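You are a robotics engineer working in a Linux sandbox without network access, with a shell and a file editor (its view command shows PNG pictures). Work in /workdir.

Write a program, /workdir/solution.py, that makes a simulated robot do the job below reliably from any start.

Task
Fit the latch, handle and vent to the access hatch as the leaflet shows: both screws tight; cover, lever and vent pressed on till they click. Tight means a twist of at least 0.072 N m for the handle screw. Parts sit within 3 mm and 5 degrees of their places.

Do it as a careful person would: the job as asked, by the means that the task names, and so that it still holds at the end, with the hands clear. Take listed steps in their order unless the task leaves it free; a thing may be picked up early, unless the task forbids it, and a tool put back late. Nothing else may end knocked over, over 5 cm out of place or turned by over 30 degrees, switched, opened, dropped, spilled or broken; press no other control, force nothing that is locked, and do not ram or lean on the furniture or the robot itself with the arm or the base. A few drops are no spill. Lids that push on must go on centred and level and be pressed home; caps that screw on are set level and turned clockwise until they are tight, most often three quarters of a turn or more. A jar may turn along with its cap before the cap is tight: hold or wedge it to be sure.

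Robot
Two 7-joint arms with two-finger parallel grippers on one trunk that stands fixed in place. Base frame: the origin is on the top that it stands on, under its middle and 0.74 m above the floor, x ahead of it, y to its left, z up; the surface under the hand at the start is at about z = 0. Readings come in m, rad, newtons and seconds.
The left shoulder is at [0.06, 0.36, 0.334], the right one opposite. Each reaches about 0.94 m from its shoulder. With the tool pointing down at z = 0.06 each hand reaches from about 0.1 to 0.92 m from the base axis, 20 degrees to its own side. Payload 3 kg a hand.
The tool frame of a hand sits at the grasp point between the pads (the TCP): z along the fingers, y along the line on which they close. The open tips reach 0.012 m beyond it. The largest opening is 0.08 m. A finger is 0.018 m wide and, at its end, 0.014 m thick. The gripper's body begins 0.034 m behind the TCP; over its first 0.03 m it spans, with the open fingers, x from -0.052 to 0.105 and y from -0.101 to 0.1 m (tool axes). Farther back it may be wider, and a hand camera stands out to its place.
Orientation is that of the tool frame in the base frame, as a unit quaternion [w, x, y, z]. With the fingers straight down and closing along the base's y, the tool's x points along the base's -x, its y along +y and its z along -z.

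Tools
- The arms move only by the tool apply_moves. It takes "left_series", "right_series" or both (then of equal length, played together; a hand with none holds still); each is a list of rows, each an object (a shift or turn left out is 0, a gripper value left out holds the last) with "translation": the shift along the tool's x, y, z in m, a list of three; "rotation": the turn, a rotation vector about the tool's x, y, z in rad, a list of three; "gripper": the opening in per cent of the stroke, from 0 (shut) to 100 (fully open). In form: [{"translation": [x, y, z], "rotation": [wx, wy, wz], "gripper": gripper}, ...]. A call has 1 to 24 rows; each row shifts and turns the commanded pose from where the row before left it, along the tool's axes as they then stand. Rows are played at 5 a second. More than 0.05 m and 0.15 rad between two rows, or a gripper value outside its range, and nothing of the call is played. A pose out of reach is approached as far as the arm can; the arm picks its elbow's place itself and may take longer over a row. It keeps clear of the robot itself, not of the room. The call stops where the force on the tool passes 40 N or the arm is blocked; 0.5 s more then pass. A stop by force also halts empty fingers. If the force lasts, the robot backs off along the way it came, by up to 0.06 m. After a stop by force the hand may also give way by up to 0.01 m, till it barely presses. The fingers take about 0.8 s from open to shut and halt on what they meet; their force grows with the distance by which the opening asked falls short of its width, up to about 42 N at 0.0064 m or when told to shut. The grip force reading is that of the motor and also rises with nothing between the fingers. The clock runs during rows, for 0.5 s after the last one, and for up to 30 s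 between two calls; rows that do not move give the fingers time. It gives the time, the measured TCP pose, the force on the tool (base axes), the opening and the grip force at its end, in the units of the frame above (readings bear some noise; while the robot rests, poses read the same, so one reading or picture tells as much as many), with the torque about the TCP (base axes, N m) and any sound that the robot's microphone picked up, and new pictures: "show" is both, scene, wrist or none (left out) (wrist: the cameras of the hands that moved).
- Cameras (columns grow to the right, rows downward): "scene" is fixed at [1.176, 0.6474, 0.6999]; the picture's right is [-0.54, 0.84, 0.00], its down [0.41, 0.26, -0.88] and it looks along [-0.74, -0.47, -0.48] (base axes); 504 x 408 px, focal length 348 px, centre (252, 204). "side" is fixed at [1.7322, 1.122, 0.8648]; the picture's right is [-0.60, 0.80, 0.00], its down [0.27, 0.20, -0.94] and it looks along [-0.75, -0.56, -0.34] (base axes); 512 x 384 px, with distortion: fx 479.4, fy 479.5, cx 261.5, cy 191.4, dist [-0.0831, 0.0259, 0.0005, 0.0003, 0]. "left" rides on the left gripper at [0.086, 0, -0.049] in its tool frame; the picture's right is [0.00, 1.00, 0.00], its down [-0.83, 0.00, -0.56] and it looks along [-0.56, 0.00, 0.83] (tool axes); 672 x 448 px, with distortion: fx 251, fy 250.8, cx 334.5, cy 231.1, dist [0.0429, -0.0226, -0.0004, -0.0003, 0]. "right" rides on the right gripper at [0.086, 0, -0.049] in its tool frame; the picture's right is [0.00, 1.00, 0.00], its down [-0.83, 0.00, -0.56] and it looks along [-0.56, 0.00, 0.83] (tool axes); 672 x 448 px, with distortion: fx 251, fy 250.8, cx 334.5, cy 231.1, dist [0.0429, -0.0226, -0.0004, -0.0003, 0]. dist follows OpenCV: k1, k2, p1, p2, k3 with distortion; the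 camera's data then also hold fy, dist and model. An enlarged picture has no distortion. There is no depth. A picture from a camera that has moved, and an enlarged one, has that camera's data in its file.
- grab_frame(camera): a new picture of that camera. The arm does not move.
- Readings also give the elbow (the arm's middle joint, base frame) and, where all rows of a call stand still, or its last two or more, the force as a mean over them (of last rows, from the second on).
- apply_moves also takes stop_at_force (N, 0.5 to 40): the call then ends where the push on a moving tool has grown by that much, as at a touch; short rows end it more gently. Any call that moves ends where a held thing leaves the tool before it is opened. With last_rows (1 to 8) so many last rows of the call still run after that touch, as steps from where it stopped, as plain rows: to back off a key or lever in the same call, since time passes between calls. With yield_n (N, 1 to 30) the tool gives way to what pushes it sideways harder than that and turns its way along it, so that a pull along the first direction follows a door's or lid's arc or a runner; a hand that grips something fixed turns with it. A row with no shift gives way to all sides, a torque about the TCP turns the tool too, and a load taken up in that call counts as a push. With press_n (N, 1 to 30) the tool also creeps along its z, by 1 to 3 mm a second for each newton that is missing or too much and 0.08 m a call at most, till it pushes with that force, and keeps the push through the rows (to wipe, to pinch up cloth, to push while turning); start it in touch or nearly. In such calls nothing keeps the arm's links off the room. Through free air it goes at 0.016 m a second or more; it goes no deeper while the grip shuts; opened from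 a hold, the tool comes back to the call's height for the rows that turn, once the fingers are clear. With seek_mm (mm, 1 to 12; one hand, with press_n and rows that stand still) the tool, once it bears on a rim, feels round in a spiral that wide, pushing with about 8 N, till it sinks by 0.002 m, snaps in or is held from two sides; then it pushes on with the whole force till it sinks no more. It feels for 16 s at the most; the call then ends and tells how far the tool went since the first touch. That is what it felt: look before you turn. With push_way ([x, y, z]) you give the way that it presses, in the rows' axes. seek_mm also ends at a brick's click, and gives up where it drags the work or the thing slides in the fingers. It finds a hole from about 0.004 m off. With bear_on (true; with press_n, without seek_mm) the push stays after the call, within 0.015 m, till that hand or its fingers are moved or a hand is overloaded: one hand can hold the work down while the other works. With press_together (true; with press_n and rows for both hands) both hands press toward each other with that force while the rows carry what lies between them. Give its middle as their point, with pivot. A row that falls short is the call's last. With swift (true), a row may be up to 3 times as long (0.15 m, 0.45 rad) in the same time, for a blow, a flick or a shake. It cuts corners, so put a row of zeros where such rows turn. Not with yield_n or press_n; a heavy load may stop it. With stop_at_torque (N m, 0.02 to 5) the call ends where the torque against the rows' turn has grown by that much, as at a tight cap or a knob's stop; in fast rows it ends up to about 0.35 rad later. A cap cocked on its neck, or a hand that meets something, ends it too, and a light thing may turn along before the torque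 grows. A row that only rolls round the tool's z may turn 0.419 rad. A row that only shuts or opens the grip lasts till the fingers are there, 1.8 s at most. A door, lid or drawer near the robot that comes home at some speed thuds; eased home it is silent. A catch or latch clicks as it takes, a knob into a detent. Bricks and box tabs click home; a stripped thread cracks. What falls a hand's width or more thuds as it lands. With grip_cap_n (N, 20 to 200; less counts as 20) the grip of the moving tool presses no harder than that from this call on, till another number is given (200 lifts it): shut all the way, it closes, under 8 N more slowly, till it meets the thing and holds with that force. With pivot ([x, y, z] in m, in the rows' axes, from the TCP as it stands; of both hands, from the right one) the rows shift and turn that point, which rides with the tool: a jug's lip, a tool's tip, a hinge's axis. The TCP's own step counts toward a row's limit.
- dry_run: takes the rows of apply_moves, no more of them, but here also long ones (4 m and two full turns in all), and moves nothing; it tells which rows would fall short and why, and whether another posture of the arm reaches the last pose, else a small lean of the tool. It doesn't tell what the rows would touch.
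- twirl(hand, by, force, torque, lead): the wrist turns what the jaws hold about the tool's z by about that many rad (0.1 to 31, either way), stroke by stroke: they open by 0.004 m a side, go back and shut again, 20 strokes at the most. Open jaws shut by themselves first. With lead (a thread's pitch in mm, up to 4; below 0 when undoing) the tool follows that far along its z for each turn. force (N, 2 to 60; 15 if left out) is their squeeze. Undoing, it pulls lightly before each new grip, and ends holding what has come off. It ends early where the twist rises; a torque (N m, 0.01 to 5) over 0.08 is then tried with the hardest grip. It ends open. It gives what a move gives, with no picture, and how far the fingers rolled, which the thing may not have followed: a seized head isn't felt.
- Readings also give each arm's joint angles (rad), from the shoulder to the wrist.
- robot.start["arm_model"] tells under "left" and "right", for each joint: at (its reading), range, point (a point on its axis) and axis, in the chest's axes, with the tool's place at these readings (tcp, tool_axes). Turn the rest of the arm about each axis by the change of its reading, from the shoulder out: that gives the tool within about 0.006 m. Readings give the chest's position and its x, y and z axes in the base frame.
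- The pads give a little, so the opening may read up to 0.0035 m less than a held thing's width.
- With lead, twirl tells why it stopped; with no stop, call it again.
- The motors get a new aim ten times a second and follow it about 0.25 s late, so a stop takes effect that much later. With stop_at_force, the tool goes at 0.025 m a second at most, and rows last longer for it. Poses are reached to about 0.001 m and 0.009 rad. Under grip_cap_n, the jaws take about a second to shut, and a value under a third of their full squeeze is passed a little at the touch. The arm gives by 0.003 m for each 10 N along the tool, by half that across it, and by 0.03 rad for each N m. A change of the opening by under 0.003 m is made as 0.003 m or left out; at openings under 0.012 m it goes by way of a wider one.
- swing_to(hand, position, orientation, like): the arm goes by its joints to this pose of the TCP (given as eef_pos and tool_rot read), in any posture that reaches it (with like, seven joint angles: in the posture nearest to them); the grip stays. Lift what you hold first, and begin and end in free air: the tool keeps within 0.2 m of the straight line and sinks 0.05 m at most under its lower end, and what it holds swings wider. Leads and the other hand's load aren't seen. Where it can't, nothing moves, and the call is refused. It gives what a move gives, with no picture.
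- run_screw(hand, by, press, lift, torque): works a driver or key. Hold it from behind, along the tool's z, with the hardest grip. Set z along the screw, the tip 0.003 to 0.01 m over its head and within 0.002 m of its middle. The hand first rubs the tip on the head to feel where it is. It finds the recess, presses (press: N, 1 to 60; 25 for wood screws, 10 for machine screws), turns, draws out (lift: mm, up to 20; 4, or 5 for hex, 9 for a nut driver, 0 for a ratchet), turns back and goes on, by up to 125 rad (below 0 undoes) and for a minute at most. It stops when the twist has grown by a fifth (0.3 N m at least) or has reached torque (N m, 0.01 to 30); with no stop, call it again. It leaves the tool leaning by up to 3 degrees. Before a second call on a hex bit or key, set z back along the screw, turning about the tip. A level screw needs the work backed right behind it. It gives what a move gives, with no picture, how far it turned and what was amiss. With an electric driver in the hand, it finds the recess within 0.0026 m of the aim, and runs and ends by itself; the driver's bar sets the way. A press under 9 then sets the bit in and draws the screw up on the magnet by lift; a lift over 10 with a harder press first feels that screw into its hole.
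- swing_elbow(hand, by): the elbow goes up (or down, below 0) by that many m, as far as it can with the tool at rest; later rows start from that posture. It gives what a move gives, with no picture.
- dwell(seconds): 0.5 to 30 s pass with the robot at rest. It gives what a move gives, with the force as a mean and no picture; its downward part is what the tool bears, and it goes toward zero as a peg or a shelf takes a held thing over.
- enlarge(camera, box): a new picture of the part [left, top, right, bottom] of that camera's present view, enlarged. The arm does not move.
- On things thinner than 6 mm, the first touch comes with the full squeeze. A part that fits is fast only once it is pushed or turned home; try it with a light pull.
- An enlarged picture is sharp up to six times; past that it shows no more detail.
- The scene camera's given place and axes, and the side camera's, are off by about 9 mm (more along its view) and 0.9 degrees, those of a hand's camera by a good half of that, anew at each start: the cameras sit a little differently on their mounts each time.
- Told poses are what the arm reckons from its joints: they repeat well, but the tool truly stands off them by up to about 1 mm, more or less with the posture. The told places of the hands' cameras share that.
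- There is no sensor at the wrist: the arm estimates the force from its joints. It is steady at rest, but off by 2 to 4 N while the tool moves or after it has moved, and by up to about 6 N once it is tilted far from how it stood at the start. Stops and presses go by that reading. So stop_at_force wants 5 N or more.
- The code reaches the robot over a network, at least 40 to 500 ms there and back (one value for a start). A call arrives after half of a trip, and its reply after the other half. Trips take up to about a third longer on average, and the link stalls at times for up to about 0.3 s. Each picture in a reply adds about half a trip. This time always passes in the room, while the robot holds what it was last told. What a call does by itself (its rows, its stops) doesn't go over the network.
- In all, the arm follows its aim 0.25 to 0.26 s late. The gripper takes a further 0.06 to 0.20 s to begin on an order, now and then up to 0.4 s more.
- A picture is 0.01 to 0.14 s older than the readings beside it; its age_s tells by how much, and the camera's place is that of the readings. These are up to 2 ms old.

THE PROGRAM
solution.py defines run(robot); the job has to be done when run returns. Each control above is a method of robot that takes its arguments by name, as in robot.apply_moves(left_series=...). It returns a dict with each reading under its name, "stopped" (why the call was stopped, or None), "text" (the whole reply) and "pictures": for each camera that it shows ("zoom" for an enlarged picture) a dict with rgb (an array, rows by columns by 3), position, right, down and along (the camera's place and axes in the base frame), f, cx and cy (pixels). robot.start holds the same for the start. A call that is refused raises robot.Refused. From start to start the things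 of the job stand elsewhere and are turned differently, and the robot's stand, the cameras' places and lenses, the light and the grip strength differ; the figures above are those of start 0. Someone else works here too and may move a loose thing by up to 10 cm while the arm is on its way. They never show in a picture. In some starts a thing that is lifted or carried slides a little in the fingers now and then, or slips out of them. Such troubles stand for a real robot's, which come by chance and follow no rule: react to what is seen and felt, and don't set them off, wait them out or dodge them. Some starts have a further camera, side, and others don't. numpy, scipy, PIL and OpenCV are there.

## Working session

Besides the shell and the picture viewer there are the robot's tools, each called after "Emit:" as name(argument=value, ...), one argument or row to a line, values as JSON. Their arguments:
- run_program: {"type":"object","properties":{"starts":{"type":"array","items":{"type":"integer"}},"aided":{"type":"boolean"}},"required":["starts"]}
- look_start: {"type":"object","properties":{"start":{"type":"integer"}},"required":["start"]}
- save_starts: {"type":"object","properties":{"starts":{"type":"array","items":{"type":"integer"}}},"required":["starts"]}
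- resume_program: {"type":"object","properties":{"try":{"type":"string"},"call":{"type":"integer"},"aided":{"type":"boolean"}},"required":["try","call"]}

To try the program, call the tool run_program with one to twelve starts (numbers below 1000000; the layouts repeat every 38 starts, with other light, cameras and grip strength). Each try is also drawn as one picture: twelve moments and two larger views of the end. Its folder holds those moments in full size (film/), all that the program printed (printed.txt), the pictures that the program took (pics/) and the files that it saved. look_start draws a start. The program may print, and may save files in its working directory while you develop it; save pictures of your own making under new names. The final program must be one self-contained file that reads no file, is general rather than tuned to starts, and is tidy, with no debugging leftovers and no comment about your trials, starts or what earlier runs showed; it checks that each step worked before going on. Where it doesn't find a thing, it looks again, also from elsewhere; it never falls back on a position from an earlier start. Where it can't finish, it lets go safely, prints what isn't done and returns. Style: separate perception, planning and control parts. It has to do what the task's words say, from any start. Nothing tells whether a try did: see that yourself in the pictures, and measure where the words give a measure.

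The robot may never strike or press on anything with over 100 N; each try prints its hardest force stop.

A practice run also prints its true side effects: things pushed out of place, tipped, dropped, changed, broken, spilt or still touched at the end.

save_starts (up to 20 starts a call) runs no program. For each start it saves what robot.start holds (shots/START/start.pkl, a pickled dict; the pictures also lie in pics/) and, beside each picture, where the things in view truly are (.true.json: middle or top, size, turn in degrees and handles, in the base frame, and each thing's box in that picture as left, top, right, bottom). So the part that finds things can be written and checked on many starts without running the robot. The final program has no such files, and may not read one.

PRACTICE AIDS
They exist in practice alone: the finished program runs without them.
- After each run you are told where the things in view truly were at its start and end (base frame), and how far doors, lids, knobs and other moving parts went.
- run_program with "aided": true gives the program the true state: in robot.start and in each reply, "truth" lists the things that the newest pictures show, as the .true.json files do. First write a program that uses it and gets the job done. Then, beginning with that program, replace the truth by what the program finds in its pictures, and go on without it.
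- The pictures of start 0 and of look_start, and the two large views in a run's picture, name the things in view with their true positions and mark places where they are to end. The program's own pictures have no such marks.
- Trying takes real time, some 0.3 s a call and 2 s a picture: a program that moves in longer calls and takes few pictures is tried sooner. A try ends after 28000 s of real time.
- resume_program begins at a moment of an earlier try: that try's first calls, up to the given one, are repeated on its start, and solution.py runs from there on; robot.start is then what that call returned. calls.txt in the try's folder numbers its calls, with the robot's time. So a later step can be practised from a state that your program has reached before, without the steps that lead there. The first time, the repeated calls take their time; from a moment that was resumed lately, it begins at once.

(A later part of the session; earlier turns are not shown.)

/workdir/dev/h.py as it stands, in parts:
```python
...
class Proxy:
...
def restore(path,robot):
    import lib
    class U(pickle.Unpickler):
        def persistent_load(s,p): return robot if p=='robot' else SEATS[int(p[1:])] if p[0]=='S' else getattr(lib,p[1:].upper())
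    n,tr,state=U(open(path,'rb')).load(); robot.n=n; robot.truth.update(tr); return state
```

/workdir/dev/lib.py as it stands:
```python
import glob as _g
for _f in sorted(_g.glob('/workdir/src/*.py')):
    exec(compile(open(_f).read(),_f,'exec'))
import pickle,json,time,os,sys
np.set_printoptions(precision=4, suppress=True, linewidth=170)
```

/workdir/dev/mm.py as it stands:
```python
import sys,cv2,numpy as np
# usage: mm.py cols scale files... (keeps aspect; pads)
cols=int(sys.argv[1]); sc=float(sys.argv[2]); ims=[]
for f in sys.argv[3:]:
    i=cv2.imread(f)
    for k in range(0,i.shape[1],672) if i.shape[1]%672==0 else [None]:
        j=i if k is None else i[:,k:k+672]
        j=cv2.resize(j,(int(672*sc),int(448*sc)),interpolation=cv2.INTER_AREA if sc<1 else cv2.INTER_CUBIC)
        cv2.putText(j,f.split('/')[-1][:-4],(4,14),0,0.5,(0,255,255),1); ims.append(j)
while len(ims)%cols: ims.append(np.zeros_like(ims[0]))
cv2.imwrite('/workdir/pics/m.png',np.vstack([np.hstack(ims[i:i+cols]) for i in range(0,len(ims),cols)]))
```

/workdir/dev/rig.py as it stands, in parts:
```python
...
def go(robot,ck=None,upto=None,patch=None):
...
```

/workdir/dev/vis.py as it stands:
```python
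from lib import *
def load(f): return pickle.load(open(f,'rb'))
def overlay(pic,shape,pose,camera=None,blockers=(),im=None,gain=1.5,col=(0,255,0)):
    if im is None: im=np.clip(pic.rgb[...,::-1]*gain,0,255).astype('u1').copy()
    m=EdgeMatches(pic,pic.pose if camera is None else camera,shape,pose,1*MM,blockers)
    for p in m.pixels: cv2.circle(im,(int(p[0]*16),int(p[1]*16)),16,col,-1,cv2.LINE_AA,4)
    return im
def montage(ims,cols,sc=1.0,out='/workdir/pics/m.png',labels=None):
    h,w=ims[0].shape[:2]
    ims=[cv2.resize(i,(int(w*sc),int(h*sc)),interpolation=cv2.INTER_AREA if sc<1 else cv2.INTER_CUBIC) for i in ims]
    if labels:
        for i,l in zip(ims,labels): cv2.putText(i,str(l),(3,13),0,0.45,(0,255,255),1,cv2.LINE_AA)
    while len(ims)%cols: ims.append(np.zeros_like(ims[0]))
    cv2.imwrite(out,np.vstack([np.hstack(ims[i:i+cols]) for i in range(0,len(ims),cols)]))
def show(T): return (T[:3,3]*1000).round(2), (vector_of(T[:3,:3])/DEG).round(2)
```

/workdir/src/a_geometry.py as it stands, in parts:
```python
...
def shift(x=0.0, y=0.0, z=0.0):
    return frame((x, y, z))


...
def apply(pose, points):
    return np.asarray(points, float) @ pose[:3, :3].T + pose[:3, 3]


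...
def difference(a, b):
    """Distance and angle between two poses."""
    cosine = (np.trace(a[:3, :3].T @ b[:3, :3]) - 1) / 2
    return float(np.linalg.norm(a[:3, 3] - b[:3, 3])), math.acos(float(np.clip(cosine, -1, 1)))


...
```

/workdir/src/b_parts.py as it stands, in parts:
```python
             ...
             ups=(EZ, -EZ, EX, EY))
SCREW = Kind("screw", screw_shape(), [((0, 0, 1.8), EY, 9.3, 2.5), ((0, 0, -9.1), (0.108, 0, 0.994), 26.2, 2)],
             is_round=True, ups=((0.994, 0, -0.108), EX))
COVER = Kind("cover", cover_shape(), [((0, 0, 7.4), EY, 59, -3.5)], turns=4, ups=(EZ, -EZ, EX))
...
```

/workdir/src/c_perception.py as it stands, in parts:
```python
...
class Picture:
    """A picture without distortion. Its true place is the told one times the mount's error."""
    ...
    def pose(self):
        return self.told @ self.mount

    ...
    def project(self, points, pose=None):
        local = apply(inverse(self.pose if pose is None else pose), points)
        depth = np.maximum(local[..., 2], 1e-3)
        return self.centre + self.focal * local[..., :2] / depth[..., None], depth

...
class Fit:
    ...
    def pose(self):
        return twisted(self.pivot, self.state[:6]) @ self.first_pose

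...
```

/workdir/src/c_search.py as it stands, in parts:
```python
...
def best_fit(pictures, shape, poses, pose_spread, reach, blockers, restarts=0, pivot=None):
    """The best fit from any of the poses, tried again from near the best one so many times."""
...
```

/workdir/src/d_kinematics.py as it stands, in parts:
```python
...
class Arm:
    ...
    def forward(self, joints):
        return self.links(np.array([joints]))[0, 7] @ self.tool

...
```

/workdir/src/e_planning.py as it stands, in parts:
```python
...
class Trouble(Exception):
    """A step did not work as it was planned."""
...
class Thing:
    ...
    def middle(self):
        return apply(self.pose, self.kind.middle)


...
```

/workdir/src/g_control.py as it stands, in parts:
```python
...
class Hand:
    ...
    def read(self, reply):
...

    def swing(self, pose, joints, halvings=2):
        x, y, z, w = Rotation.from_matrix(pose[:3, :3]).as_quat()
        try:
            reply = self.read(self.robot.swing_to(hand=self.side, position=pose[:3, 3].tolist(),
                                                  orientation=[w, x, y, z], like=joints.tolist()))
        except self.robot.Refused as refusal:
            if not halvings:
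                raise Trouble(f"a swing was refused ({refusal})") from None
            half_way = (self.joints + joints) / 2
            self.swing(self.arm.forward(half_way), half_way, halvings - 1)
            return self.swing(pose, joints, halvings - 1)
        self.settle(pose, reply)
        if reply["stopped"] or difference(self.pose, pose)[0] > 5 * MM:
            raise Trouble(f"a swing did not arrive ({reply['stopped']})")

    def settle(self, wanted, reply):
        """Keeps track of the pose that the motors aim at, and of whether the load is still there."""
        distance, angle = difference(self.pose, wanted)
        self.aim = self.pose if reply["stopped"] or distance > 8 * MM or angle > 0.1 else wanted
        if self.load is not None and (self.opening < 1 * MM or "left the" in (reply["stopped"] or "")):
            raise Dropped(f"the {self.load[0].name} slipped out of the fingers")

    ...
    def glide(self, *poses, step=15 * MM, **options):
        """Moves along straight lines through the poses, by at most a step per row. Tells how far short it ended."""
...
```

View /workdir/pics/m.png

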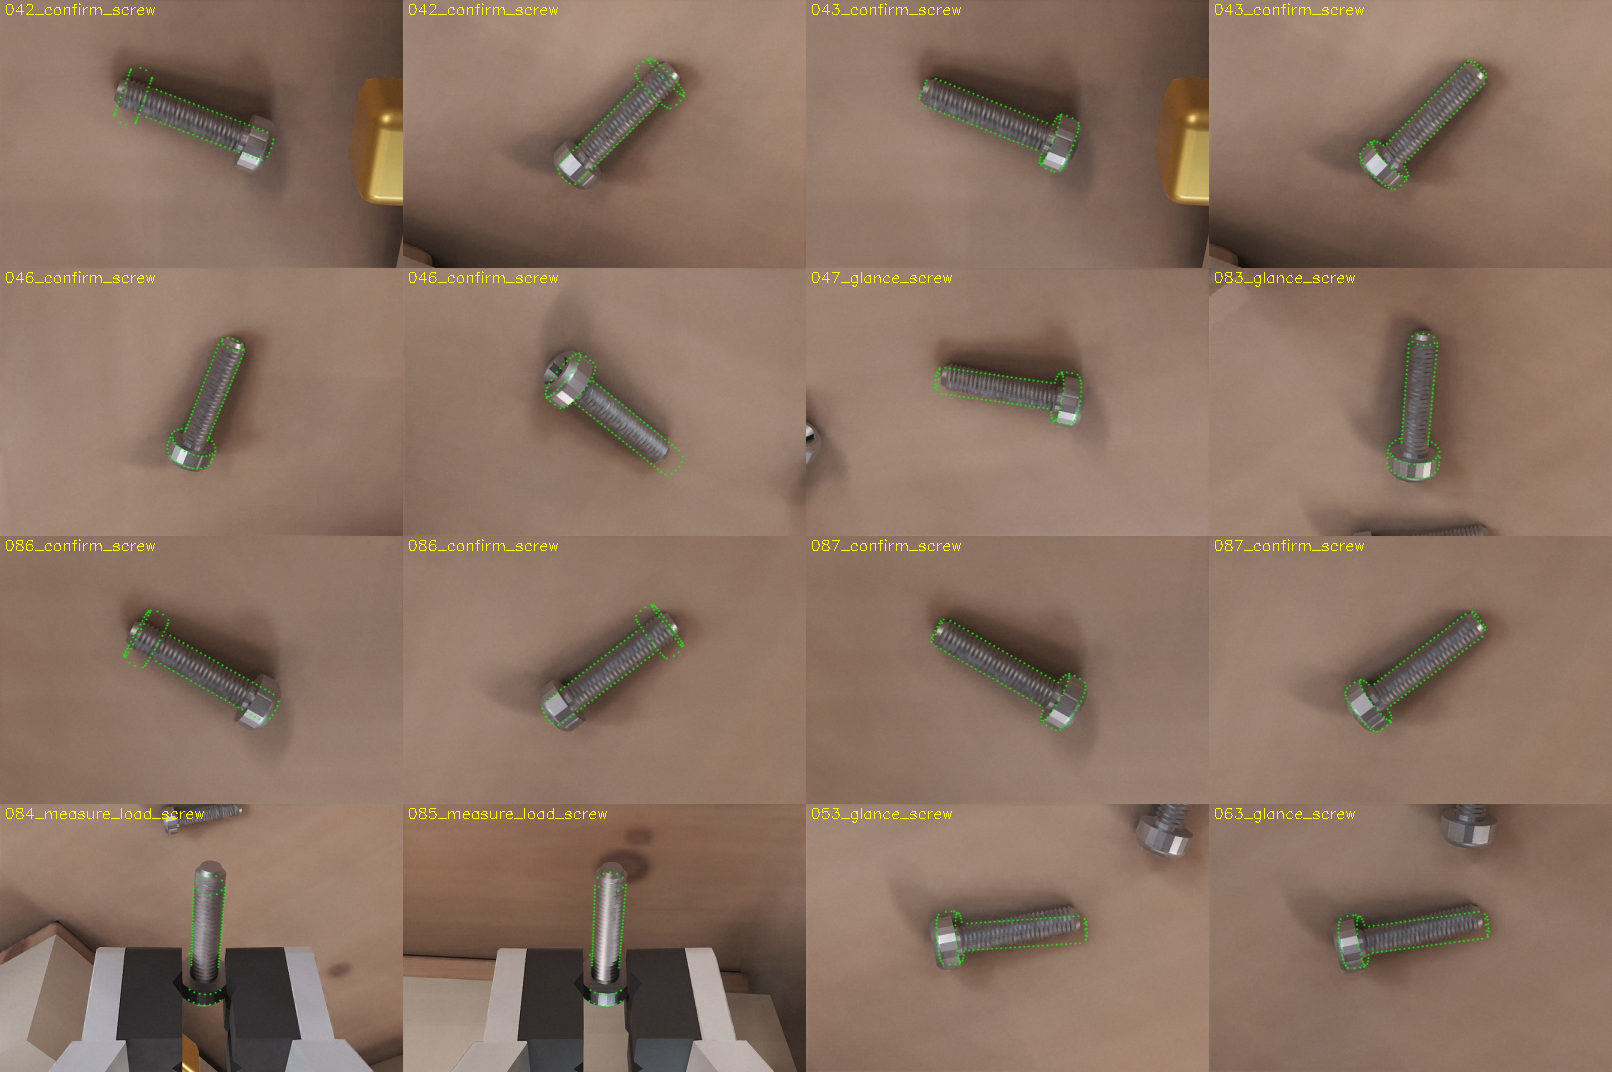

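```bash
cd /workdir; ls runs/024_start12/pics | grep -n "18[6-9]\|190\|37[4-7]" ; ls runs/024_start12/pics | tail -8; cat dev/data.py | head -60; python3 - <<'E'
import json,glob
f=sorted(glob.glob('/workdir/shots/12/pics/*true.json'))[0]
for t in json.load(open(f)):
    if 'screw' in t['name']: print(t)
E
```

```text
105:187_zoom.json
106:187_zoom.png
107:190_zoom.json
108:190_zoom.png
233:375_zoom.json
234:375_zoom.png
235:377_zoom.json
236:377_zoom.png
419_zoom.json
419_zoom.png
421_zoom.json
421_zoom.png
427_zoom.json
427_zoom.png
429_zoom.json
429_zoom.png
from lay import *
def dirs():
    out={}
    for f in sorted(glob.glob('/workdir/runs/*/data.pkl')):
        d=os.path.dirname(f); out[int(d.split('start')[1])%38]=d
    return out
KEYS='hatch driver latch spindle cassette plate screw0 screw1 cover lever vent'.split()
def load_data(d,mount=True):
    D=load(d+'/data.pkl'); z=sorted(glob.glob(d+'/pics/*_zoom.json')); D['m']=m=D['mount'].copy() if mount else np.eye(4)
    rd=lambda f:dict(json.load(open(f)),rgb=cv2.imread(f[:-4]+'png')[...,::-1])
    P=D['P']=collections.defaultdict(list)
    for (tag,n,side,tool,op),f in zip([p for p in D['pics'] if p[0]!='wide'],z):
        p=Picture(rd(f),m); p.tool=tool; p.in_the_way=hand_shape(op).placed(tool)[:9]; P[tag].append(p)
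    for side in('left','right'):
        f=sorted(glob.glob(d+f'/pics/*_{side}.json'))[-1]; P['wide'].append(Picture(rd(f)))
    D['by']={t['name']:t for t in D['truth']}
    return D
def cal_data(s):
    d=dirs()[s]; D=load_data(d,False); c=load(d+'/cal.pkl'); D['m'][:]=c['mount']; D['dir']=d
    w=D['w']=World(); w.bench=c['bench']; w.things=[Thing('hatch',HATCH,c['hatch']),Thing('driver',DRIVER,w.bench@DRIVER_IN_HOLDER)]
    return D
def set_hand(h,P):
    q=h.space().best_posture(h.joints,P)[0]; x,y,z,ww=Rotation.from_matrix(P[:3,:3]).as_quat(); k=h.side
    h.read({k+'_tool_rot':[ww,x,y,z],k+'_eef_pos':P[:3,3],k+'_joint angles':q,k+'_finger_gap':.08,k+'_wrist_force':[0,0,0]})
def full_world(s,side=None):
    d=dirs()[s]; c=load(d+'/cal.pkl'); F=load(d+'/found.pkl')
    class R: start=load(f'/workdir/shots/{s}/start.pkl')
    w=World(); H={k:Hand(R,k,w) for k in('left','right')}; w.bench=c['bench']
    T=dict(zip(KEYS,w.things)); T['hatch'].pose=c['hatch']; T['driver'].pose=w.bench@DRIVER_IN_HOLDER; T['spindle'].pose=w.bench@SPINDLE_IN_HOLDER
    for n,p in F.items(): T[n].pose=p
    main=side or('left' if abs(yaw_of(w.bench))<.3 else 'right'); o=H['right' if main=='left' else 'left']
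    set_hand(o,plan_rest(o)); return w,H[main],TTraceback (most recent call last):
  File "<stdin>", line 4, in <module>
TypeError: string indices must be integers, not 'str'
```

```bash
cd /workdir/dev; cat > t26.py <<'E'
from h import *
import json
d='/workdir/runs/024_start12'
class R: start=load('/workdir/shots/12/start.pkl'); Refused=Exception
job,_,_=restore(d+'/my/ck_5.pkl',Proxy(R))
m=job.hand.mount
def pic(n):
    f=f'{d}/pics/{n}_zoom.json'; return Picture(dict(json.load(open(f)),rgb=cv2.imread(f[:-4]+'png')[...,::-1]),m)
s=job.world.parts[4]
P=[pic(187),pic(190)]
print(show(s.pose), s.pose[2,:3])
for k in range(4):
    f=best_fit(P,SCREW.shape,[s.pose@shift(z=k*MM-1.5*MM)],0.6*PROPPED_SPREAD,4*MM,[],8)
    print(round(f.score,2),'head',(apply(f.pose,(0,0,1.8*MM))/MM).round(1),'tip',(apply(f.pose,(0,0,-22*MM))/MM).round(1),'axis z',f.pose[2,2].round(3))
E
python3 t26.py; grep -o '"name": "handle screw"[^}]*' ../shots/12/pics/*scene.true.json | head -3
```

```text
(array([445.3 , 232.15,   4.7 ]), array([ 57.96, -82.49,  52.25])) [ 0.9947  0.0001 -0.1032]
0.0 head [445.2 231.9   4.7] tip [453.2 254.1   7.1] axis z -0.103
0.0 head [444.9 230.9   4.6] tip [452.9 253.2   7. ] axis z -0.103
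0.0 head [444.5 230.    4.5] tip [452.5 252.3   6.9] axis z -0.103
0.0 head [444.2 229.1   4.4] tip [452.2 251.3   6.8] axis z -0.103
"name": "handle screw", "centre": [0.439, 0.292, 0.003], "size": [0.009, 0.009, 0.026], "yaw": 143.0, "tilt": 83, "foot_top_z": [-0.003, 0.01]
"name": "handle screw", "centre": [0.449, 0.242, 0.003], "size": [0.009, 0.009, 0.026], "yaw": 136.0, "tilt": 83, "foot_top_z": [-0.004, 0.01]
```

```bash
cd /workdir/dev; cat >> t26.py <<'E'
import glob
ns=[int(os.path.basename(f)[:3]) for f in sorted(glob.glob(d+'/pics/*_zoom.json'))]
near=[n for n in ns if 185<n<240 and np.linalg.norm(pic(n).project(s.middle[None])[0]-pic(n).size/2)<80 and pic(n).focal>1000][:2]
print(near); P=[pic(n) for n in near]
for k in range(4):
    f=best_fit(P,SCREW.shape,[s.pose@shift(z=k*MM-1.5*MM)],0.6*PROPPED_SPREAD,4*MM,[],8)
    print(round(f.score,2),'head',(apply(f.pose,(0,0,1.8*MM))/MM).round(1),'tip',(apply(f.pose,(0,0,-22*MM))/MM).round(1),'axis z',f.pose[2,2].round(3))
E
python3 t26.py | tail -5
```

```text
[225, 228]
0.83 head [445.4 232.1   4.4] tip [453.7 254.3   1.6] axis z 0.116
0.83 head [445.4 232.2   4.5] tip [453.7 254.3   1.7] axis z 0.119
0.83 head [445.4 232.3   4.6] tip [453.7 254.4   1.8] axis z 0.118
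0.81 head [444.7 231.3   1.2] tip [453.  253.5  -1.4] axis z 0.107
```

```bash
cd /workdir; sed -i 's/((0, 0, -9.1), (0.108, 0, 0.994), 26.2, 2)/((0, 0, -9.1), (-0.116, 0, 0.993), 26.2, 2)/; s/ups=((0.994, 0, -0.108), EX))/ups=((0.993, 0, 0.116), EX))/' src/b_parts.py; grep -n "SCREW = " -A1 src/b_parts.py; grep -B1 -A1 REFUSED runs/024_start12/printed.txt | cut -c1-420; cat src/d_kinematics.py
```

```text
104:SCREW = Kind("screw", screw_shape(), [((0, 0, 1.8), EY, 9.3, 2.5), ((0, 0, -9.1), (-0.116, 0, 0.993), 26.2, 2)],
105-             is_round=True, ups=((0.993, 0, 0.116), EX))
  #93 t172 gap 8.0
REFUSED swing_to {'hand': '', 'position': [0.459, 0.15, 0.145], 'orientation': [0.0, 0.999, -0.008, -0.048], 'like': [1.873, 0.459, -1.355, 2.459, 0.716, 0.81, -3.198]} from [2.075, -0.517, -1.285, 2.78, 2.344, -0.569, -3.262] [0.2615, 0.2129, 0.1462] it found no way there; nothing moved
REFUSED swing_to {'hand': '', 'position': [0.457, 0.128, 0.174], 'orientation': [0.26, 0.894, 0.358, 0.067], 'like': [1.974, -0.029, -1.32, 2.62, 1.53, 0.121, -3.23]} from [2.075, -0.517, -1.285, 2.78, 2.344, -0.569, -3.262] [0.2615, 0.2129, 0.1462] it found no way there; nothing moved
REFUSED swing_to {'hand': '', 'position': [0.457, 0.128, 0.174], 'orientation': [0.26, 0.894, 0.358, 0.067], 'like': [1.974, -0.029, -1.32, 2.62, 1.53, 0.121, -3.23]} from [2.021, -0.284, -1.297, 2.712, 1.881, -0.23, -3.189] [0.3877, 0.1719, 0.1533] it found no way there; nothing moved
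Trouble while trying to fit the spindle: a swing was refused (it found no way there; nothing moved).
REFUSED swing_to {'hand': '', 'position': [0.459, 0.15, 0.145], 'orientation': [0.0, 0.999, -0.008, -0.048], 'like': [1.873, 0.459, -1.355, 2.459, 0.716, 0.81, -3.198]} from [2.021, -0.284, -1.297, 2.712, 1.881, -0.23, -3.189] [0.3877, 0.1719, 0.1533] it found no way there; nothing moved
REFUSED swing_to {'hand': '', 'position': [0.469, 0.114, 0.174], 'orientation': [0.234, 0.937, 0.254, 0.057], 'like': [1.947, 0.088, -1.326, 2.586, 1.298, 0.29, -3.193]} from [2.021, -0.284, -1.297, 2.712, 1.881, -0.23, -3.189] [0.3877, 0.1719, 0.1533] it found no way there; nothing moved
  #98 t179 13 measure_load spindle s0.87 sh0.68 d [0.2 -0.1 -0.4][-0.3 0.8 -0.9]


# ======================================================================================
# Planning: the arms
# ======================================================================================

def angle_about(axis, a, b):
    """The turn about an axis that takes the vectors a to the vectors b."""
    return np.arctan2(np.cross(a, b) @ axis, np.sum(a * b, -1) - (a @ axis) * (b @ axis))


def angles_about_two(first, second, a, b):
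    """Both ways to take a to b by a turn about the second axis and then one about the first.

    The axes are at right angles. Each way comes with the mask of the rows for which it exists.
    """
    along_first, along_second = b @ first, a @ second
    rest = np.sum(a * a, -1) - along_first ** 2 - along_second ** 2
    across = np.sqrt(np.maximum(rest, 0))[:, None] * np.cross(first, second)
    middle = along_first[:, None] * first + along_second[:, None] * second
    return [(angle_about(first, c, b), angle_about(second, a, c), rest > 0)
            for c in (middle + across, middle - across)]


class Arm:
    """Kinematics of one arm, with its links as rows of spheres."""

    def __init__(self, start, side):
        model = start["arm_model"][side]
        chest = frame(start["chest position"], np.array(start["chest axes"]).T)
        self.side = side
        self.low, self.high = np.array(model["range"]).T
        self.axes = unit(np.array(model["axis"]) @ chest[:3, :3].T)
        self.points = apply(chest, model["point"])
        self.tool = chest @ frame(model["tcp"], Rotation.from_matrix(np.array(model["tool_axes"]).T).as_matrix())
        straight = self.links(-np.array([model["at"]]))[0]
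        self.axes = np.array([straight[i + 1, :3, :3] @ self.axes[i] for i in range(7)])
        self.points = np.array([apply(straight[i + 1], self.points[i]) for i in range(7)])
        self.tool = straight[7] @ self.tool
        self.shoulder, self.elbow, self.wrist = shoulder, elbow, wrist = self.points[[1, 3, 5]]
        upper, fore, across = self.axes[2], self.axes[4], self.axes[3]
        flange = apply(self.tool, (0, 0, -0.21))
        spheres = ([(0, shoulder - EZ * d, 0.085) for d in (0.1, 0.2, 0.28)]
                   + [(1, shoulder + self.axes[1] * d, 0.07) for d in (-0.06, 0.06)]
                   + [(2, shoulder + upper * np.sign(upper @ (elbow - shoulder)) * d, 0.068) for d in (0.1, 0.17, 0.24)]
                   + [(3, elbow + across * d, 0.062) for d in (-0.055, 0.055)]
                   + [(5, wrist - fore * np.sign(fore @ (wrist - elbow)) * d, 0.066) for d in (0.3, 0.23, 0.16)]
                   + [(5, wrist - fore * np.sign(fore @ (wrist - elbow)) * d + self.axes[5] * side, 0.056)
                      for d in (0.09, 0) for side in (-0.07, 0, 0.07)]
                   + [(6, flange + self.tool[:3, 2] * d, 0.052) for d in (-0.035, 0.01)])
        self.sphere_links = np.array([link for link, _, _ in spheres])
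        self.sphere_points = np.array([[*point, 1] for _, point, _ in spheres])
        self.radii = np.array([radius for _, _, radius in spheres])

    def links(self, joints):
        """For each posture, the motions of the foot and the seven links from the zero posture."""
        poses = np.tile(np.eye(4), (len(joints), 8, 1, 1))
        for i in range(7):
            step = np.tile(np.eye(4), (len(joints), 1, 1))
            step[:, :3, :3] = rotations(self.axes[i], joints[:, i])
            step[:, :3, 3] = self.points[i] - step[:, :3, :3] @ self.points[i]
            poses[:, i + 1] = poses[:, i] @ step
        return poses

    def forward(self, joints):
        return self.links(np.array([joints]))[0, 7] @ self.tool

    def postures(self, pose, last=None):
        """The elbow-bent postures within the joint ranges that put the tool at the pose."""
        if last is None:
            last = np.arange(self.low[6] + 0.03, self.high[6], 0.06)
        motion = pose @ inverse(self.tool)
        seen = apply(inverse(motion), self.shoulder) - self.points[6]
        seen = rotations(self.axes[6], last) @ seen + self.points[6] - self.wrist
        upper, fore = self.shoulder - self.elbow, self.wrist - self.elbow
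        cosine = (upper @ upper + fore @ fore - np.sum(seen ** 2, -1)) / (
            2 * np.linalg.norm(upper) * np.linalg.norm(fore))
        reached = np.abs(cosine) < 1
        last, seen = last[reached], seen[reached]
        bend = wrap(angle_about(self.axes[3], fore, upper) - np.arccos(cosine[reached]))
        found = [np.zeros((0, 7))]
        wanted = rotations(self.axes[3], -bend) @ upper - fore
        for fifth, sixth, exists in angles_about_two(self.axes[4], self.axes[5], seen, wanted):
            below = (rotations(self.axes[3], bend) @ rotations(self.axes[4], fifth)
                     @ rotations(self.axes[5], sixth) @ rotations(self.axes[6], last))
            above = motion[:3, :3] @ below.transpose(0, 2, 1)
            along = np.tile(self.axes[2], (len(last), 1))
            for first, second, _ in angles_about_two(self.axes[0], self.axes[1], along, above @ self.axes[2]):
                rest = rotations(self.axes[1], -second) @ rotations(self.axes[0], -first) @ above
                third = angle_about(self.axes[2], self.axes[1], rest @ self.axes[1])
                found.append(np.column_stack([first, second, third, bend, fifth, sixth, last])[exists])
        found = np.vstack(found)
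        return found[np.all((found > self.low) & (found < self.high), 1)]

    def spheres(self, links):
        """The centres of the spheres that wrap the arm, for each posture."""
        return np.einsum("nkij,kj->nki", links[:, self.sphere_links, :3], self.sphere_points)

    def slack(self, joints):
        """How far the postures are from the ends of the joint ranges."""
        return np.minimum(joints - self.low, self.high - joints).min(-1)

    def strain(self, joints):
        """A cost for postures near the ends of the ranges, stretched out or twisted round."""
        near_end = np.maximum(0.45 - self.slack(joints), 0) / 0.45
        stretched = np.maximum(1.0 - joints[:, 3], 0)
        twisted_round = np.maximum(np.abs(joints[:, [2, 4]]) - 1.4, 0).sum(1) + 3 * np.maximum(0.1 - joints[:, 5], 0)
        return 1.2 * near_end ** 2 + 2 * stretched + twisted_round + 0.1 * np.abs(joints[:, [2, 4]]).sum(1)
```

```bash
cd /workdir/dev; cat > lg.py <<'E'
import pickle,sys,numpy as np,glob
d=glob.glob('/workdir/runs/%s*'%sys.argv[1])[0]; a,b=int(sys.argv[2]),int(sys.argv[3]); side=sys.argv[4] if len(sys.argv)>4 else 'left'
f=open(d+'/log.pkl','rb')
while True:
    try: n,name,k,r=pickle.load(f)
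    except EOFError: break
    if a<=n<=b and 't' in r and name!='enlarge':
        o={x:y for x,y in k.items() if 'series' not in x and x not in('hand','position','orientation','like')}
        print(n,name[:5],len(k.get(side+'_series',[])),o or '','t%.1f'%r['t'],(np.array(r[side+'_eef_pos'])*1000).round(1).tolist(),'q',np.round(r[side+'_joint angles'],2).tolist() if '-q' in sys.argv else '','F',r[side+'_wrist_force'],'gap %.1f'%(r[side+'_finger_gap']*1000),r.get('stopped') or '')
E
python3 lg.py 024 84 100 left -q | cut -c1-200; python3 - <<'E'
import pickle,numpy as np
s=pickle.load(open('/workdir/shots/12/start.pkl','rb')); print(np.round(s['arm_model']['left']['range'],2).tolist(), s['chest position'])
E
```

```text
84 apply 1  t156.0 [281.8, 190.1, 209.2] q [1.38, -0.96, -0.91, 2.99, -0.83, 1.05, -2.68] F [1.0, 0.4, -1.0] gap 79.6 
85 swing 0  t157.9 [283.4, 187.0, 218.3] q [1.25, -0.96, -1.14, 2.96, -0.27, 0.92, -2.96] F [-0.3, 1.1, -3.0] gap 79.6 
86 swing 0  t162.4 [262.4, 196.3, 147.7] q [2.16, -0.47, -1.33, 2.74, 2.41, -0.56, -3.32] F [0.0, -0.9, -2.9] gap 79.6 
87 swing 0  t163.6 [261.9, 211.4, 106.6] q [2.3, -0.45, -1.52, 2.8, 2.21, -0.44, -3.16] F [0.4, 0.3, -1.4] gap 79.6 
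89 apply 1  t165.3 [261.8, 211.6, 106.1] q [2.31, -0.44, -1.52, 2.81, 2.21, -0.43, -3.15] F [0.3, 0.6, -1.1] gap 16.2 
90 apply 11 {'stop_at_force': 8} t168.2 [261.5, 212.2, 66.7] q [2.67, -0.33, -1.87, 2.84, 2.05, -0.24, -2.92] F [1.1, 0.2, -0.4] gap 16.2 
91 apply 1 {'grip_cap_n': 200} t169.2 [261.5, 212.3, 66.8] q [2.67, -0.33, -1.87, 2.84, 2.05, -0.24, -2.92] F [1.1, 0.2, -0.3] gap 8.0 
92 apply 11  t172.0 [261.5, 212.9, 146.2] q [2.08, -0.52, -1.28, 2.78, 2.34, -0.57, -3.26] F [0.4, 0.5, -1.4] gap 8.0 
94 swing 0  t174.3 [387.7, 171.9, 153.3] q [2.02, -0.28, -1.3, 2.71, 1.88, -0.23, -3.19] F [1.1, -0.9, -3.7] gap 8.0 
95 swing 0  t176.3 [444.0, 138.3, 169.3] q [1.88, -0.07, -1.21, 2.64, 1.63, 0.06, -3.22] F [0.1, -0.6, -3.0] gap 8.0 
96 swing 0  t177.7 [468.5, 113.1, 173.6] q [1.84, 0.06, -1.22, 2.59, 1.27, 0.26, -3.18] F [-0.5, 1.3, -3.1] gap 8.0 
97 swing 0  t179.4 [458.2, 149.6, 145.1] q [1.83, 0.38, -1.32, 2.47, 0.62, 0.77, -3.14] F [1.4, 0.1, -1.6] gap 8.0 
99 apply 2  t180.7 [458.7, 148.9, 124.5] q [1.72, 0.42, -1.19, 2.46, 0.68, 0.74, -3.19] F [1.1, -0.1, -0.4] gap 8.0 
[[-2.86, 2.86], [-1.73, 1.73], [-2.86, 2.86], [0.1, 3.04], [-2.86, 2.86], [-0.58, 3.12], [-3.65, 2.08]] [-0.0001, -0.0, 0.334]
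```

```bash
cd /workdir; wc -l runs/024_start12/calls.txt; sed -n '1,3p;180,192p' runs/024_start12/calls.txt | cut -c1-150; grep "ck " runs/024_start12/printed.txt; python3 dev/lg.py 024 180 188 | cut -c1-120; cat dev/exp.py stub.py
```

```text
377 runs/024_start12/calls.txt
1 1.4 s apply_moves
2 2.7 s apply_moves
3 4.9 s swing_to
180 309.5 s apply_moves
181 310.9 s apply_moves
182 312.4 s swing_to
183 312.6 s enlarge
184 315.7 s swing_to
185 315.8 s enlarge
186 317.5 s swing_to
187 318.7 s swing_to
188 318.9 s enlarge
189 322.6 s swing_to
190 322.8 s enlarge
191 338.0 s apply_moves
192 340.2 s swing_to
 ck 1 call 46
 ck 2 call 78
 ck 3 call 109
 ck 4 call 134
 ck 5 call 185
180 apply 1  t309.5 [457.9, 150.3, 68.9] q  F [0.0, -0.2, -0.6] gap 57.5 
181 apply 4  t310.9 [457.6, 150.1, 98.7] q  F [0.2, 0.1, -2.7] gap 57.5 
182 swing 0  t312.4 [457.2, 151.7, 150.1] q  F [-0.5, 0.5, -0.6] gap 57.5 
184 swing 0  t315.7 [460.4, 149.0, 150.3] q  F [-0.7, 0.3, -0.5] gap 57.5 
186 swing 0  t317.5 [432.2, 240.9, 136.1] q  F [-0.2, -1.1, -0.8] gap 57.5 
187 swing 0  t318.7 [432.4, 236.5, 91.8] q  F [0.0, 0.2, -0.1] gap 57.5 
from rig import *
def run(robot): go(robot)
import sys
sys.path.insert(0,'/workdir/dev')
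exec(open('/workdir/dev/exp.py').read())
```

```bash
cd /workdir; python3 - <<'E'
import re
p='src/g_control.py'; s=open(p).read()
old=s[s.index("    def swing(self"):s.index("    def settle(")]
new='''    def swing(self, pose, joints, halvings=1):
        """Goes by the joints. A swing that is refused is split, and in the end made along straight lines."""
        x, y, z, w = Rotation.from_matrix(pose[:3, :3]).as_quat()
        try:
            self.settle(pose, self.read(self.robot.swing_to(hand=self.side, position=pose[:3, 3].tolist(),
                                                            orientation=[w, x, y, z], like=joints.tolist())))
        except self.robot.Refused:
            between = np.linspace(self.joints, joints, 7)[1:-1]
            if halvings:
                self.swing(self.arm.forward(between[2]), between[2], halvings - 1)
                self.swing(pose, joints, halvings - 1)
            else:
                self.glide(*map(self.arm.forward, between), pose, step=20 * MM)
        if self.aim is not pose and difference(self.aim, pose)[0] > 0.1 * MM:
            raise Trouble("the arm did not get to where it was sent")

'''
s=s.replace(old,new); open(p,'w').write(s)
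E
cat > dev/exp.py <<'E'
from rig import *
def run(robot): go(robot,ck='/workdir/runs/024_start12/my/ck_5.pkl',upto=10)
E
```

```text
(no output)
```

Emit:
resume_program(
  try="024_start12",
  call=185,
)

```text
start 12: the program crashed; ended at 544 s after 147 calls; force stops 0; side effects: none; picture: runs/025_start12/film.png
truly, at the start (base frame, m): access hatch middle [0.517, 0.104, 0.029], turned 177.0 degrees; tubular latch middle [0.525, 0.288, 0.009], turned 40.0 degrees; square spindle middle [0.261, 0.212, 0.04], turned 180.0 degrees; spring cassette middle [0.81, 0.22, 0.005], turned -17.0 degrees; inner rose plate middle [0.737, 0.135, 0.005], turned 3.0 degrees; handle screw middle [0.439, 0.292, 0.003], turned 143.0 degrees; handle screw middle [0.449, 0.242, 0.003], turned 136.0 degrees; rose cover middle [0.661, 0.26, 0.008], turned -94.0 degrees; lever handle middle [0.334, 0.293, 0.034], turned -90.0 degrees; round vent middle [0.792, 0.282, 0.011], turned -180.0 degrees; access hatch leaflet middle [0.528, -0.114, 0.203], turned 180.0 degrees; electric cross screwdriver middle [0.293, 0.091, 0.159], turned 180.0 degrees; heating manifold leaflet middle [0.522, -0.331, 0.203], turned 0.0 degrees
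truly, at the end (base frame, m): access hatch middle [0.517, 0.104, 0.029], turned 177.0 degrees; tubular latch middle [0.458, 0.176, 0.031], turned 177.0 degrees; spring cassette middle [0.476, 0.146, 0.058], turned -70.0 degrees; inner rose plate middle [0.459, 0.15, 0.063], turned -3.0 degrees; handle screw middle [0.443, 0.158, 0.067], turned -112.0 degrees; handle screw middle [0.43, 0.151, 0.062], turned -23.0 degrees; rose cover middle [0.661, 0.26, 0.008], turned -94.0 degrees; lever handle middle [0.334, 0.293, 0.034], turned -90.0 degrees; round vent middle [0.792, 0.282, 0.011], turned -180.0 degrees; electric cross screwdriver middle [0.293, 0.091, 0.159], turned 180.0 degrees; way bar (green end pushed in: it drives in; red: o middle [0.293, 0.096, 0.108], slid to 0.005 (shut -0.005, open 0.005); electric cross screwdriver shaft middle [0.293, 0.09, 0.055], turned to -0.0 degrees (shut 0.0, open 360.0); access hatch leaflet middle [0.528, -0.114, 0.203], turned 180.0 degrees; heating manifold leaflet middle [0.522, -0.331, 0.203], turned 0.0 degrees
truly, parts that move: way bar (green end pushed in: it drives in; red: o slides from -5 (shut) to 5 (open) mm: 5 at the start, 5 to 5 on the way, 5 at the end; electric cross screwdriver shaft turns from 0 (shut) to 360 (open) degrees: -0 at the start, -0 to -0 on the way, -0 at the end
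screw s0.81 sh0.69 d [-14.3 -0.1 14.9][-1.9 14.3 -0.0]
  #289 t484 67 refit_hatch plate s0.50 sh0.72 d [1.3 0.6 0.0][-0.0 0.0 -0.1]
Trouble while trying to fit the second screw: the second screw has slid in the fingers.
  #292 t487 68 measure_load screw s0.81 sh0.70 d [1.2 0.1 -0.6][-1.6 1.8 0.9]
  #292 t487 69 refit_hatch plate s0.51 sh0.77 d [-0.1 -0.1 0.0][0.0 0.0 0.1]
  #294 t489 70 measure_load screw s0.84 sh0.71 d [1.2 -0.2 -0.6][0.3 2.1 0.3]
  #294 t489 71 refit_hatch plate s0.53 sh0.66 d [0.1 0.1 0.0][0.0 0.0 0.2]
  #297 t492 LETGO second screw lean 24 F [0.2 0.2 0.9] at [-42.5 38.0 76.2][-0.1 -0.1 -29.8]
  #303 t500 72 refit_hatch plate s0.41 sh0.55 d [0.1 -0.1 0.0][-0.0 0.0 -0.4]
Trouble while trying to fit the second screw: the hatch is not where it was.
  #306 t503 73 locate_hatch hatch s0.91 sh0.76 d [-2.6 -1.8 0.0][-0.0 0.0 -0.7]
  #332 t544 74 review screw s0.22 sh0.79 d [-0.9 0.4 -0.1][-0.0 -0.0 0.1]
  #332 t544 75 review cover s0.82 sh1.00 d [0.7 0.4 -0.1][-0.4 0.2 0.1]
  #332 t544 76 review lever s0.70 sh0.95 d [0.5 -0.2 -0.2][2.9 0.6 -0.0]
  #332 t544 77 review vent s0.93 sh1.00 d [0.3 -0.0 -0.1][-0.1 -0.1 -0.3]
Traceback (most recent call last):
  File "<string>", line 2, in run
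  File "/workdir/dev/rig.py", line 48, in go
    if not job.insist(name,step): print('GAVE UP',name); break
           ~~~~~~~~~~^^^^^^^^^^^
  File "/workdir/src/j_job.py", line 222, in insist
    step()
    ~~~~^^
  File "/workdir/src/j_job.py", line 51, in fit
    self.check(part)
    ~~~~~~~~~~^^^^^^
  File "/workdir/src/j_job.py", line 124, in check
    pose = self.sight.inspect(part)
  File "/workdir/src/h_sight.py", line 220, in inspect
    home = seated_like(world, part, part.pose)
  File "/workdir/src/f_moves.py", line 30, in seated_like
    return min((world.hatch.pose @ part.seat.home @ copy for copy in part.kind.symmetries),
  File "/workdir/src/f_moves.py", line 31, in <lambda>
    key=lambda home: difference(home, pose)[1])
                     ~~~~~~~~~~^^^^^^^^^^^^
  File "/workdir/src/a_geometry.py", line 107, in difference
    cosine = (np.trace(a[:3, :3].T @ b[:3, :3]) - 1) / 2
                                     ~^^^^^^^^
TypeError: 'NoneType' object is not subscriptable
```

```bash
cd /workdir; cut -c1-170 runs/025_start12/printed.txt | head -60; d=runs/025_start12/my; ls $d
```

```text
STEP 5 fit the first screw real 0
  #190 t321 42 confirm screw s0.83 sh1.00 d [0.8 1.8 -0.0][-0.2 0.1 -0.8]
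  #190 t321 TAKE first screw lean 7 open 24 nudged tcp [9.5 -0.0 1.8]
  #193 t334 43 glance screw s0.83 sh1.00 d [0.1 -0.1 0.0][-0.0 0.0 -0.2]
  #200 t347 44 measure_load screw s0.84 sh0.72 d [2.0 1.8 -2.0][1.6 2.1 14.5]
  #200 t347 gap 7.8
  #203 t354 45 measure_load screw s0.90 sh0.72 d [0.6 -0.1 -0.4][0.2 0.5 -0.3]
  #205 t357 LETGO first screw lean 9 F [0.3 -1.3 1.9] at [45.2 57.9 60.6][-64.1 -65.0 -72.1]
  #212 t365 46 confirm screw s0.75 sh1.00 d [-0.3 1.2 -0.2][1.0 -0.0 -1.5]
  #212 t365 TAKE first screw lean 37 open 17  tcp [9.1 0.0 4.6]
  #215 t370 47 glance screw s0.68 sh1.00 d [0.0 3.3 -0.0][-0.0 0.0 3.3]
  #220 t376 48 measure_load screw s0.83 sh0.57 d [0.6 0.8 1.2][-2.6 0.3 -0.9]
  #220 t376 gap 7.7
  #223 t382 49 measure_load screw s0.94 sh0.46 d [-3.2 -0.3 1.2][0.9 -5.4 -0.4]
  #223 t382 50 refit_hatch plate s0.83 sh0.35 d [-1.5 1.4 0.0][0.0 -0.0 0.9]
Trouble while trying to fit the first screw: the first screw has slid in the fingers.
  #226 t384 51 measure_load screw s0.97 sh0.46 d [-0.3 0.0 0.1][-0.0 -0.7 0.1]
  #226 t384 52 refit_hatch plate s0.82 sh0.28 d [-0.2 -0.1 -0.0][-0.0 -0.0 0.2]
  #228 t386 53 measure_load screw s0.98 sh0.46 d [-0.5 -0.0 0.1][0.0 -1.4 0.2]
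  #228 t386 54 refit_hatch plate s0.93 sh0.23 d [0.1 0.2 -0.0][0.0 -0.0 -0.0]
  #231 t389 REPLY stopped in row 4 (left hand): the force on the tool changed by as much  z 90.6 F [-2.3 -2.7 0.1]
  #233 t392 REPLY stopped in row 3 (left hand): the force on the tool changed by as much  z 90.6 F [-1.3 -2.2 -0.3]
  #236 t395 REPLY stopped in row 4 (left hand): the force on the tool changed by as much  z 90.4 F [-0.3 -2.2 0.1]
  #238 t397 REPLY stopped in row 4 (left hand): the force on the tool changed by as much  z 90.1 F [-0.8 -2.5 -0.2]
  #241 t400 REPLY stopped in row 4 (left hand): the force on the tool changed by as much  z 90.0 F [-0.8 -2.7 0.9]
  #243 t402 REPLY stopped in row 4 (left hand): the force on the tool changed by as much  z 90.0 F [-1.1 -2.6 0.5]
  #246 t406 LETGO first screw lean 52 F [-1.5 -2.1 1.0] at [-82.1 37.8 76.6][-0.3 -0.4 0.1]
  #253 t415 55 refit_hatch plate s0.47 sh0.61 d [1.6 -0.9 -0.0][0.0 -0.0 -0.6]
  #253 t415 56 inspect screw s0.72 sh0.73 d [1.0 -0.1 1.1][-7.5 3.7 0.4]
 ck 6 call 253
STEP 6 fit the second screw real 121
  #258 t424 57 confirm screw s0.77 sh1.00 d [0.9 -0.6 -0.2][-0.5 -0.5 1.5]
  #258 t424 TAKE second screw lean 0 open 24 nudged tcp [8.3 -0.0 2.9]
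  #262 t439 58 glance screw s0.70 sh1.00 d [-0.1 0.0 -0.0][0.0 0.0 -1.2]
  #267 t450 59 measure_load screw s0.83 sh0.69 d [0.5 -1.1 -0.1][0.2 1.7 -10.0]
  #267 t450 gap 7.7
  #269 t453 60 measure_load screw s0.86 sh0.70 d [0.2 0.0 -0.1][-0.1 -0.1 -0.1]
  #271 t457 LETGO second screw lean 1 F [0.7 -0.2 2.6] at [69.4 59.5 61.6][-84.5 -48.8 -94.9]
  #277 t464 61 confirm screw s0.75 sh1.00 d [-0.2 0.9 0.0][0.6 -0.4 0.2]
  #277 t464 TAKE second screw lean 45 open 17  tcp [8.7 -0.0 5.7]
  #281 t471 62 glance screw s0.57 sh1.00 d [3.2 3.8 -0.0][-0.0 0.0 6.1]
  #286 t479 63 measure_load screw s0.64 sh0.58 d [-2.2 0.4 0.9][-0.6 1.3 2.1]
  #286 t479 64 measure_load screw s0.79 sh0.59 d [-6.3 1.0 2.5][-0.3 -5.0 6.1]
  #286 t479 gap 7.3
  #289 t484 65 measure_load screw s0.66 sh0.50 d [-1.3 -0.7 1.2][1.5 -2.2 -1.5]
  #289 t484 66 measure_load screw s0.81 sh0.69 d [-14.3 -0.1 14.9][-1.9 14.3 -0.0]
  #289 t484 67 refit_hatch plate s0.50 sh0.72 d [1.3 0.6 0.0][-0.0 0.0 -0.1]
Trouble while trying to fit the second screw: the second screw has slid in the fingers.
  #292 t487 68 measure_load screw s0.81 sh0.70 d [1.2 0.1 -0.6][-1.6 1.8 0.9]
  #292 t487 69 refit_hatch plate s0.51 sh0.77 d [-0.1 -0.1 0.0][0.0 0.0 0.1]
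  #294 t489 70 measure_load screw s0.84 sh0.71 d [1.2 -0.2 -0.6][0.3 2.1 0.3]
  #294 t489 71 refit_hatch plate s0.53 sh0.66 d [0.1 0.1 0.0][0.0 0.0 0.2]
  #297 t492 LETGO second screw lean 24 F [0.2 0.2 0.9] at [-42.5 38.0 76.2][-0.1 -0.1 -29.8]
  #303 t500 72 refit_hatch plate s0.41 sh0.55 d [0.1 -0.1 0.0][-0.0 0.0 -0.4]
Trouble while trying to fit the second screw: the hatch is not where it was.
  #306 t503 73 locate_hatch hatch s0.91 sh0.76 d [-2.6 -1.8 0.0][-0.0 0.0 -0.7]
  #332 t544 74 review screw s0.22 sh0.79 d [-0.9 0.4 -0.1][-0.0 -0.0 0.1]
  #332 t544 75 review cover s0.82 sh1.00 d [0.7 0.4 -0.1][-0.4 0.2 0.1]
  #332 t544 76 review lever s0.70 sh0.95 d [0.5 -0.2 -0.2][2.9 0.6 -0.0]
  #332 t544 77 review vent s0.93 sh1.00 d [0.3 -0.0 -0.1][-0.1 -0.1 -0.3]
042_confirm_screw.jpg
043_glance_screw.jpg
044_measure_load_screw.jpg
045_measure_load_screw.jpg
046_confirm_screw.jpg
047_glance_screw.jpg
048_measure_load_screw.jpg
049_measure_load_screw.jpg
050_refit_hatch_plate.jpg
051_measure_load_screw.jpg
052_refit_hatch_plate.jpg
053_measure_load_screw.jpg
054_refit_hatch_plate.jpg
055_refit_hatch_plate.jpg
056_inspect_screw.jpg
057_confirm_screw.jpg
058_glance_screw.jpg
059_measure_load_screw.jpg
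060_measure_load_screw.jpg
061_confirm_screw.jpg
062_glance_screw.jpg
063_measure_load_screw.jpg
064_measure_load_screw.jpg
065_measure_load_screw.jpg
066_measure_load_screw.jpg
067_refit_hatch_plate.jpg
068_measure_load_screw.jpg
069_refit_hatch_plate.jpg
070_measure_load_screw.jpg
071_refit_hatch_plate.jpg
072_refit_hatch_plate.jpg
073_locate_hatch_hatch.jpg
074_review_screw.jpg
075_review_cover.jpg
076_review_lever.jpg
077_review_vent.jpg
ck_6.pkl
```

```bash
cd /workdir; d=runs/025_start12/my; python3 dev/mm.py 4 0.6 $d/047_* $d/048_* $d/049_* $d/053_* $d/055_* $d/056_* $d/061_* $d/062_* $d/063_* $d/065_* $d/066_* $d/070_* $d/071_*  $d/072_*
```

```text
(no output)
```

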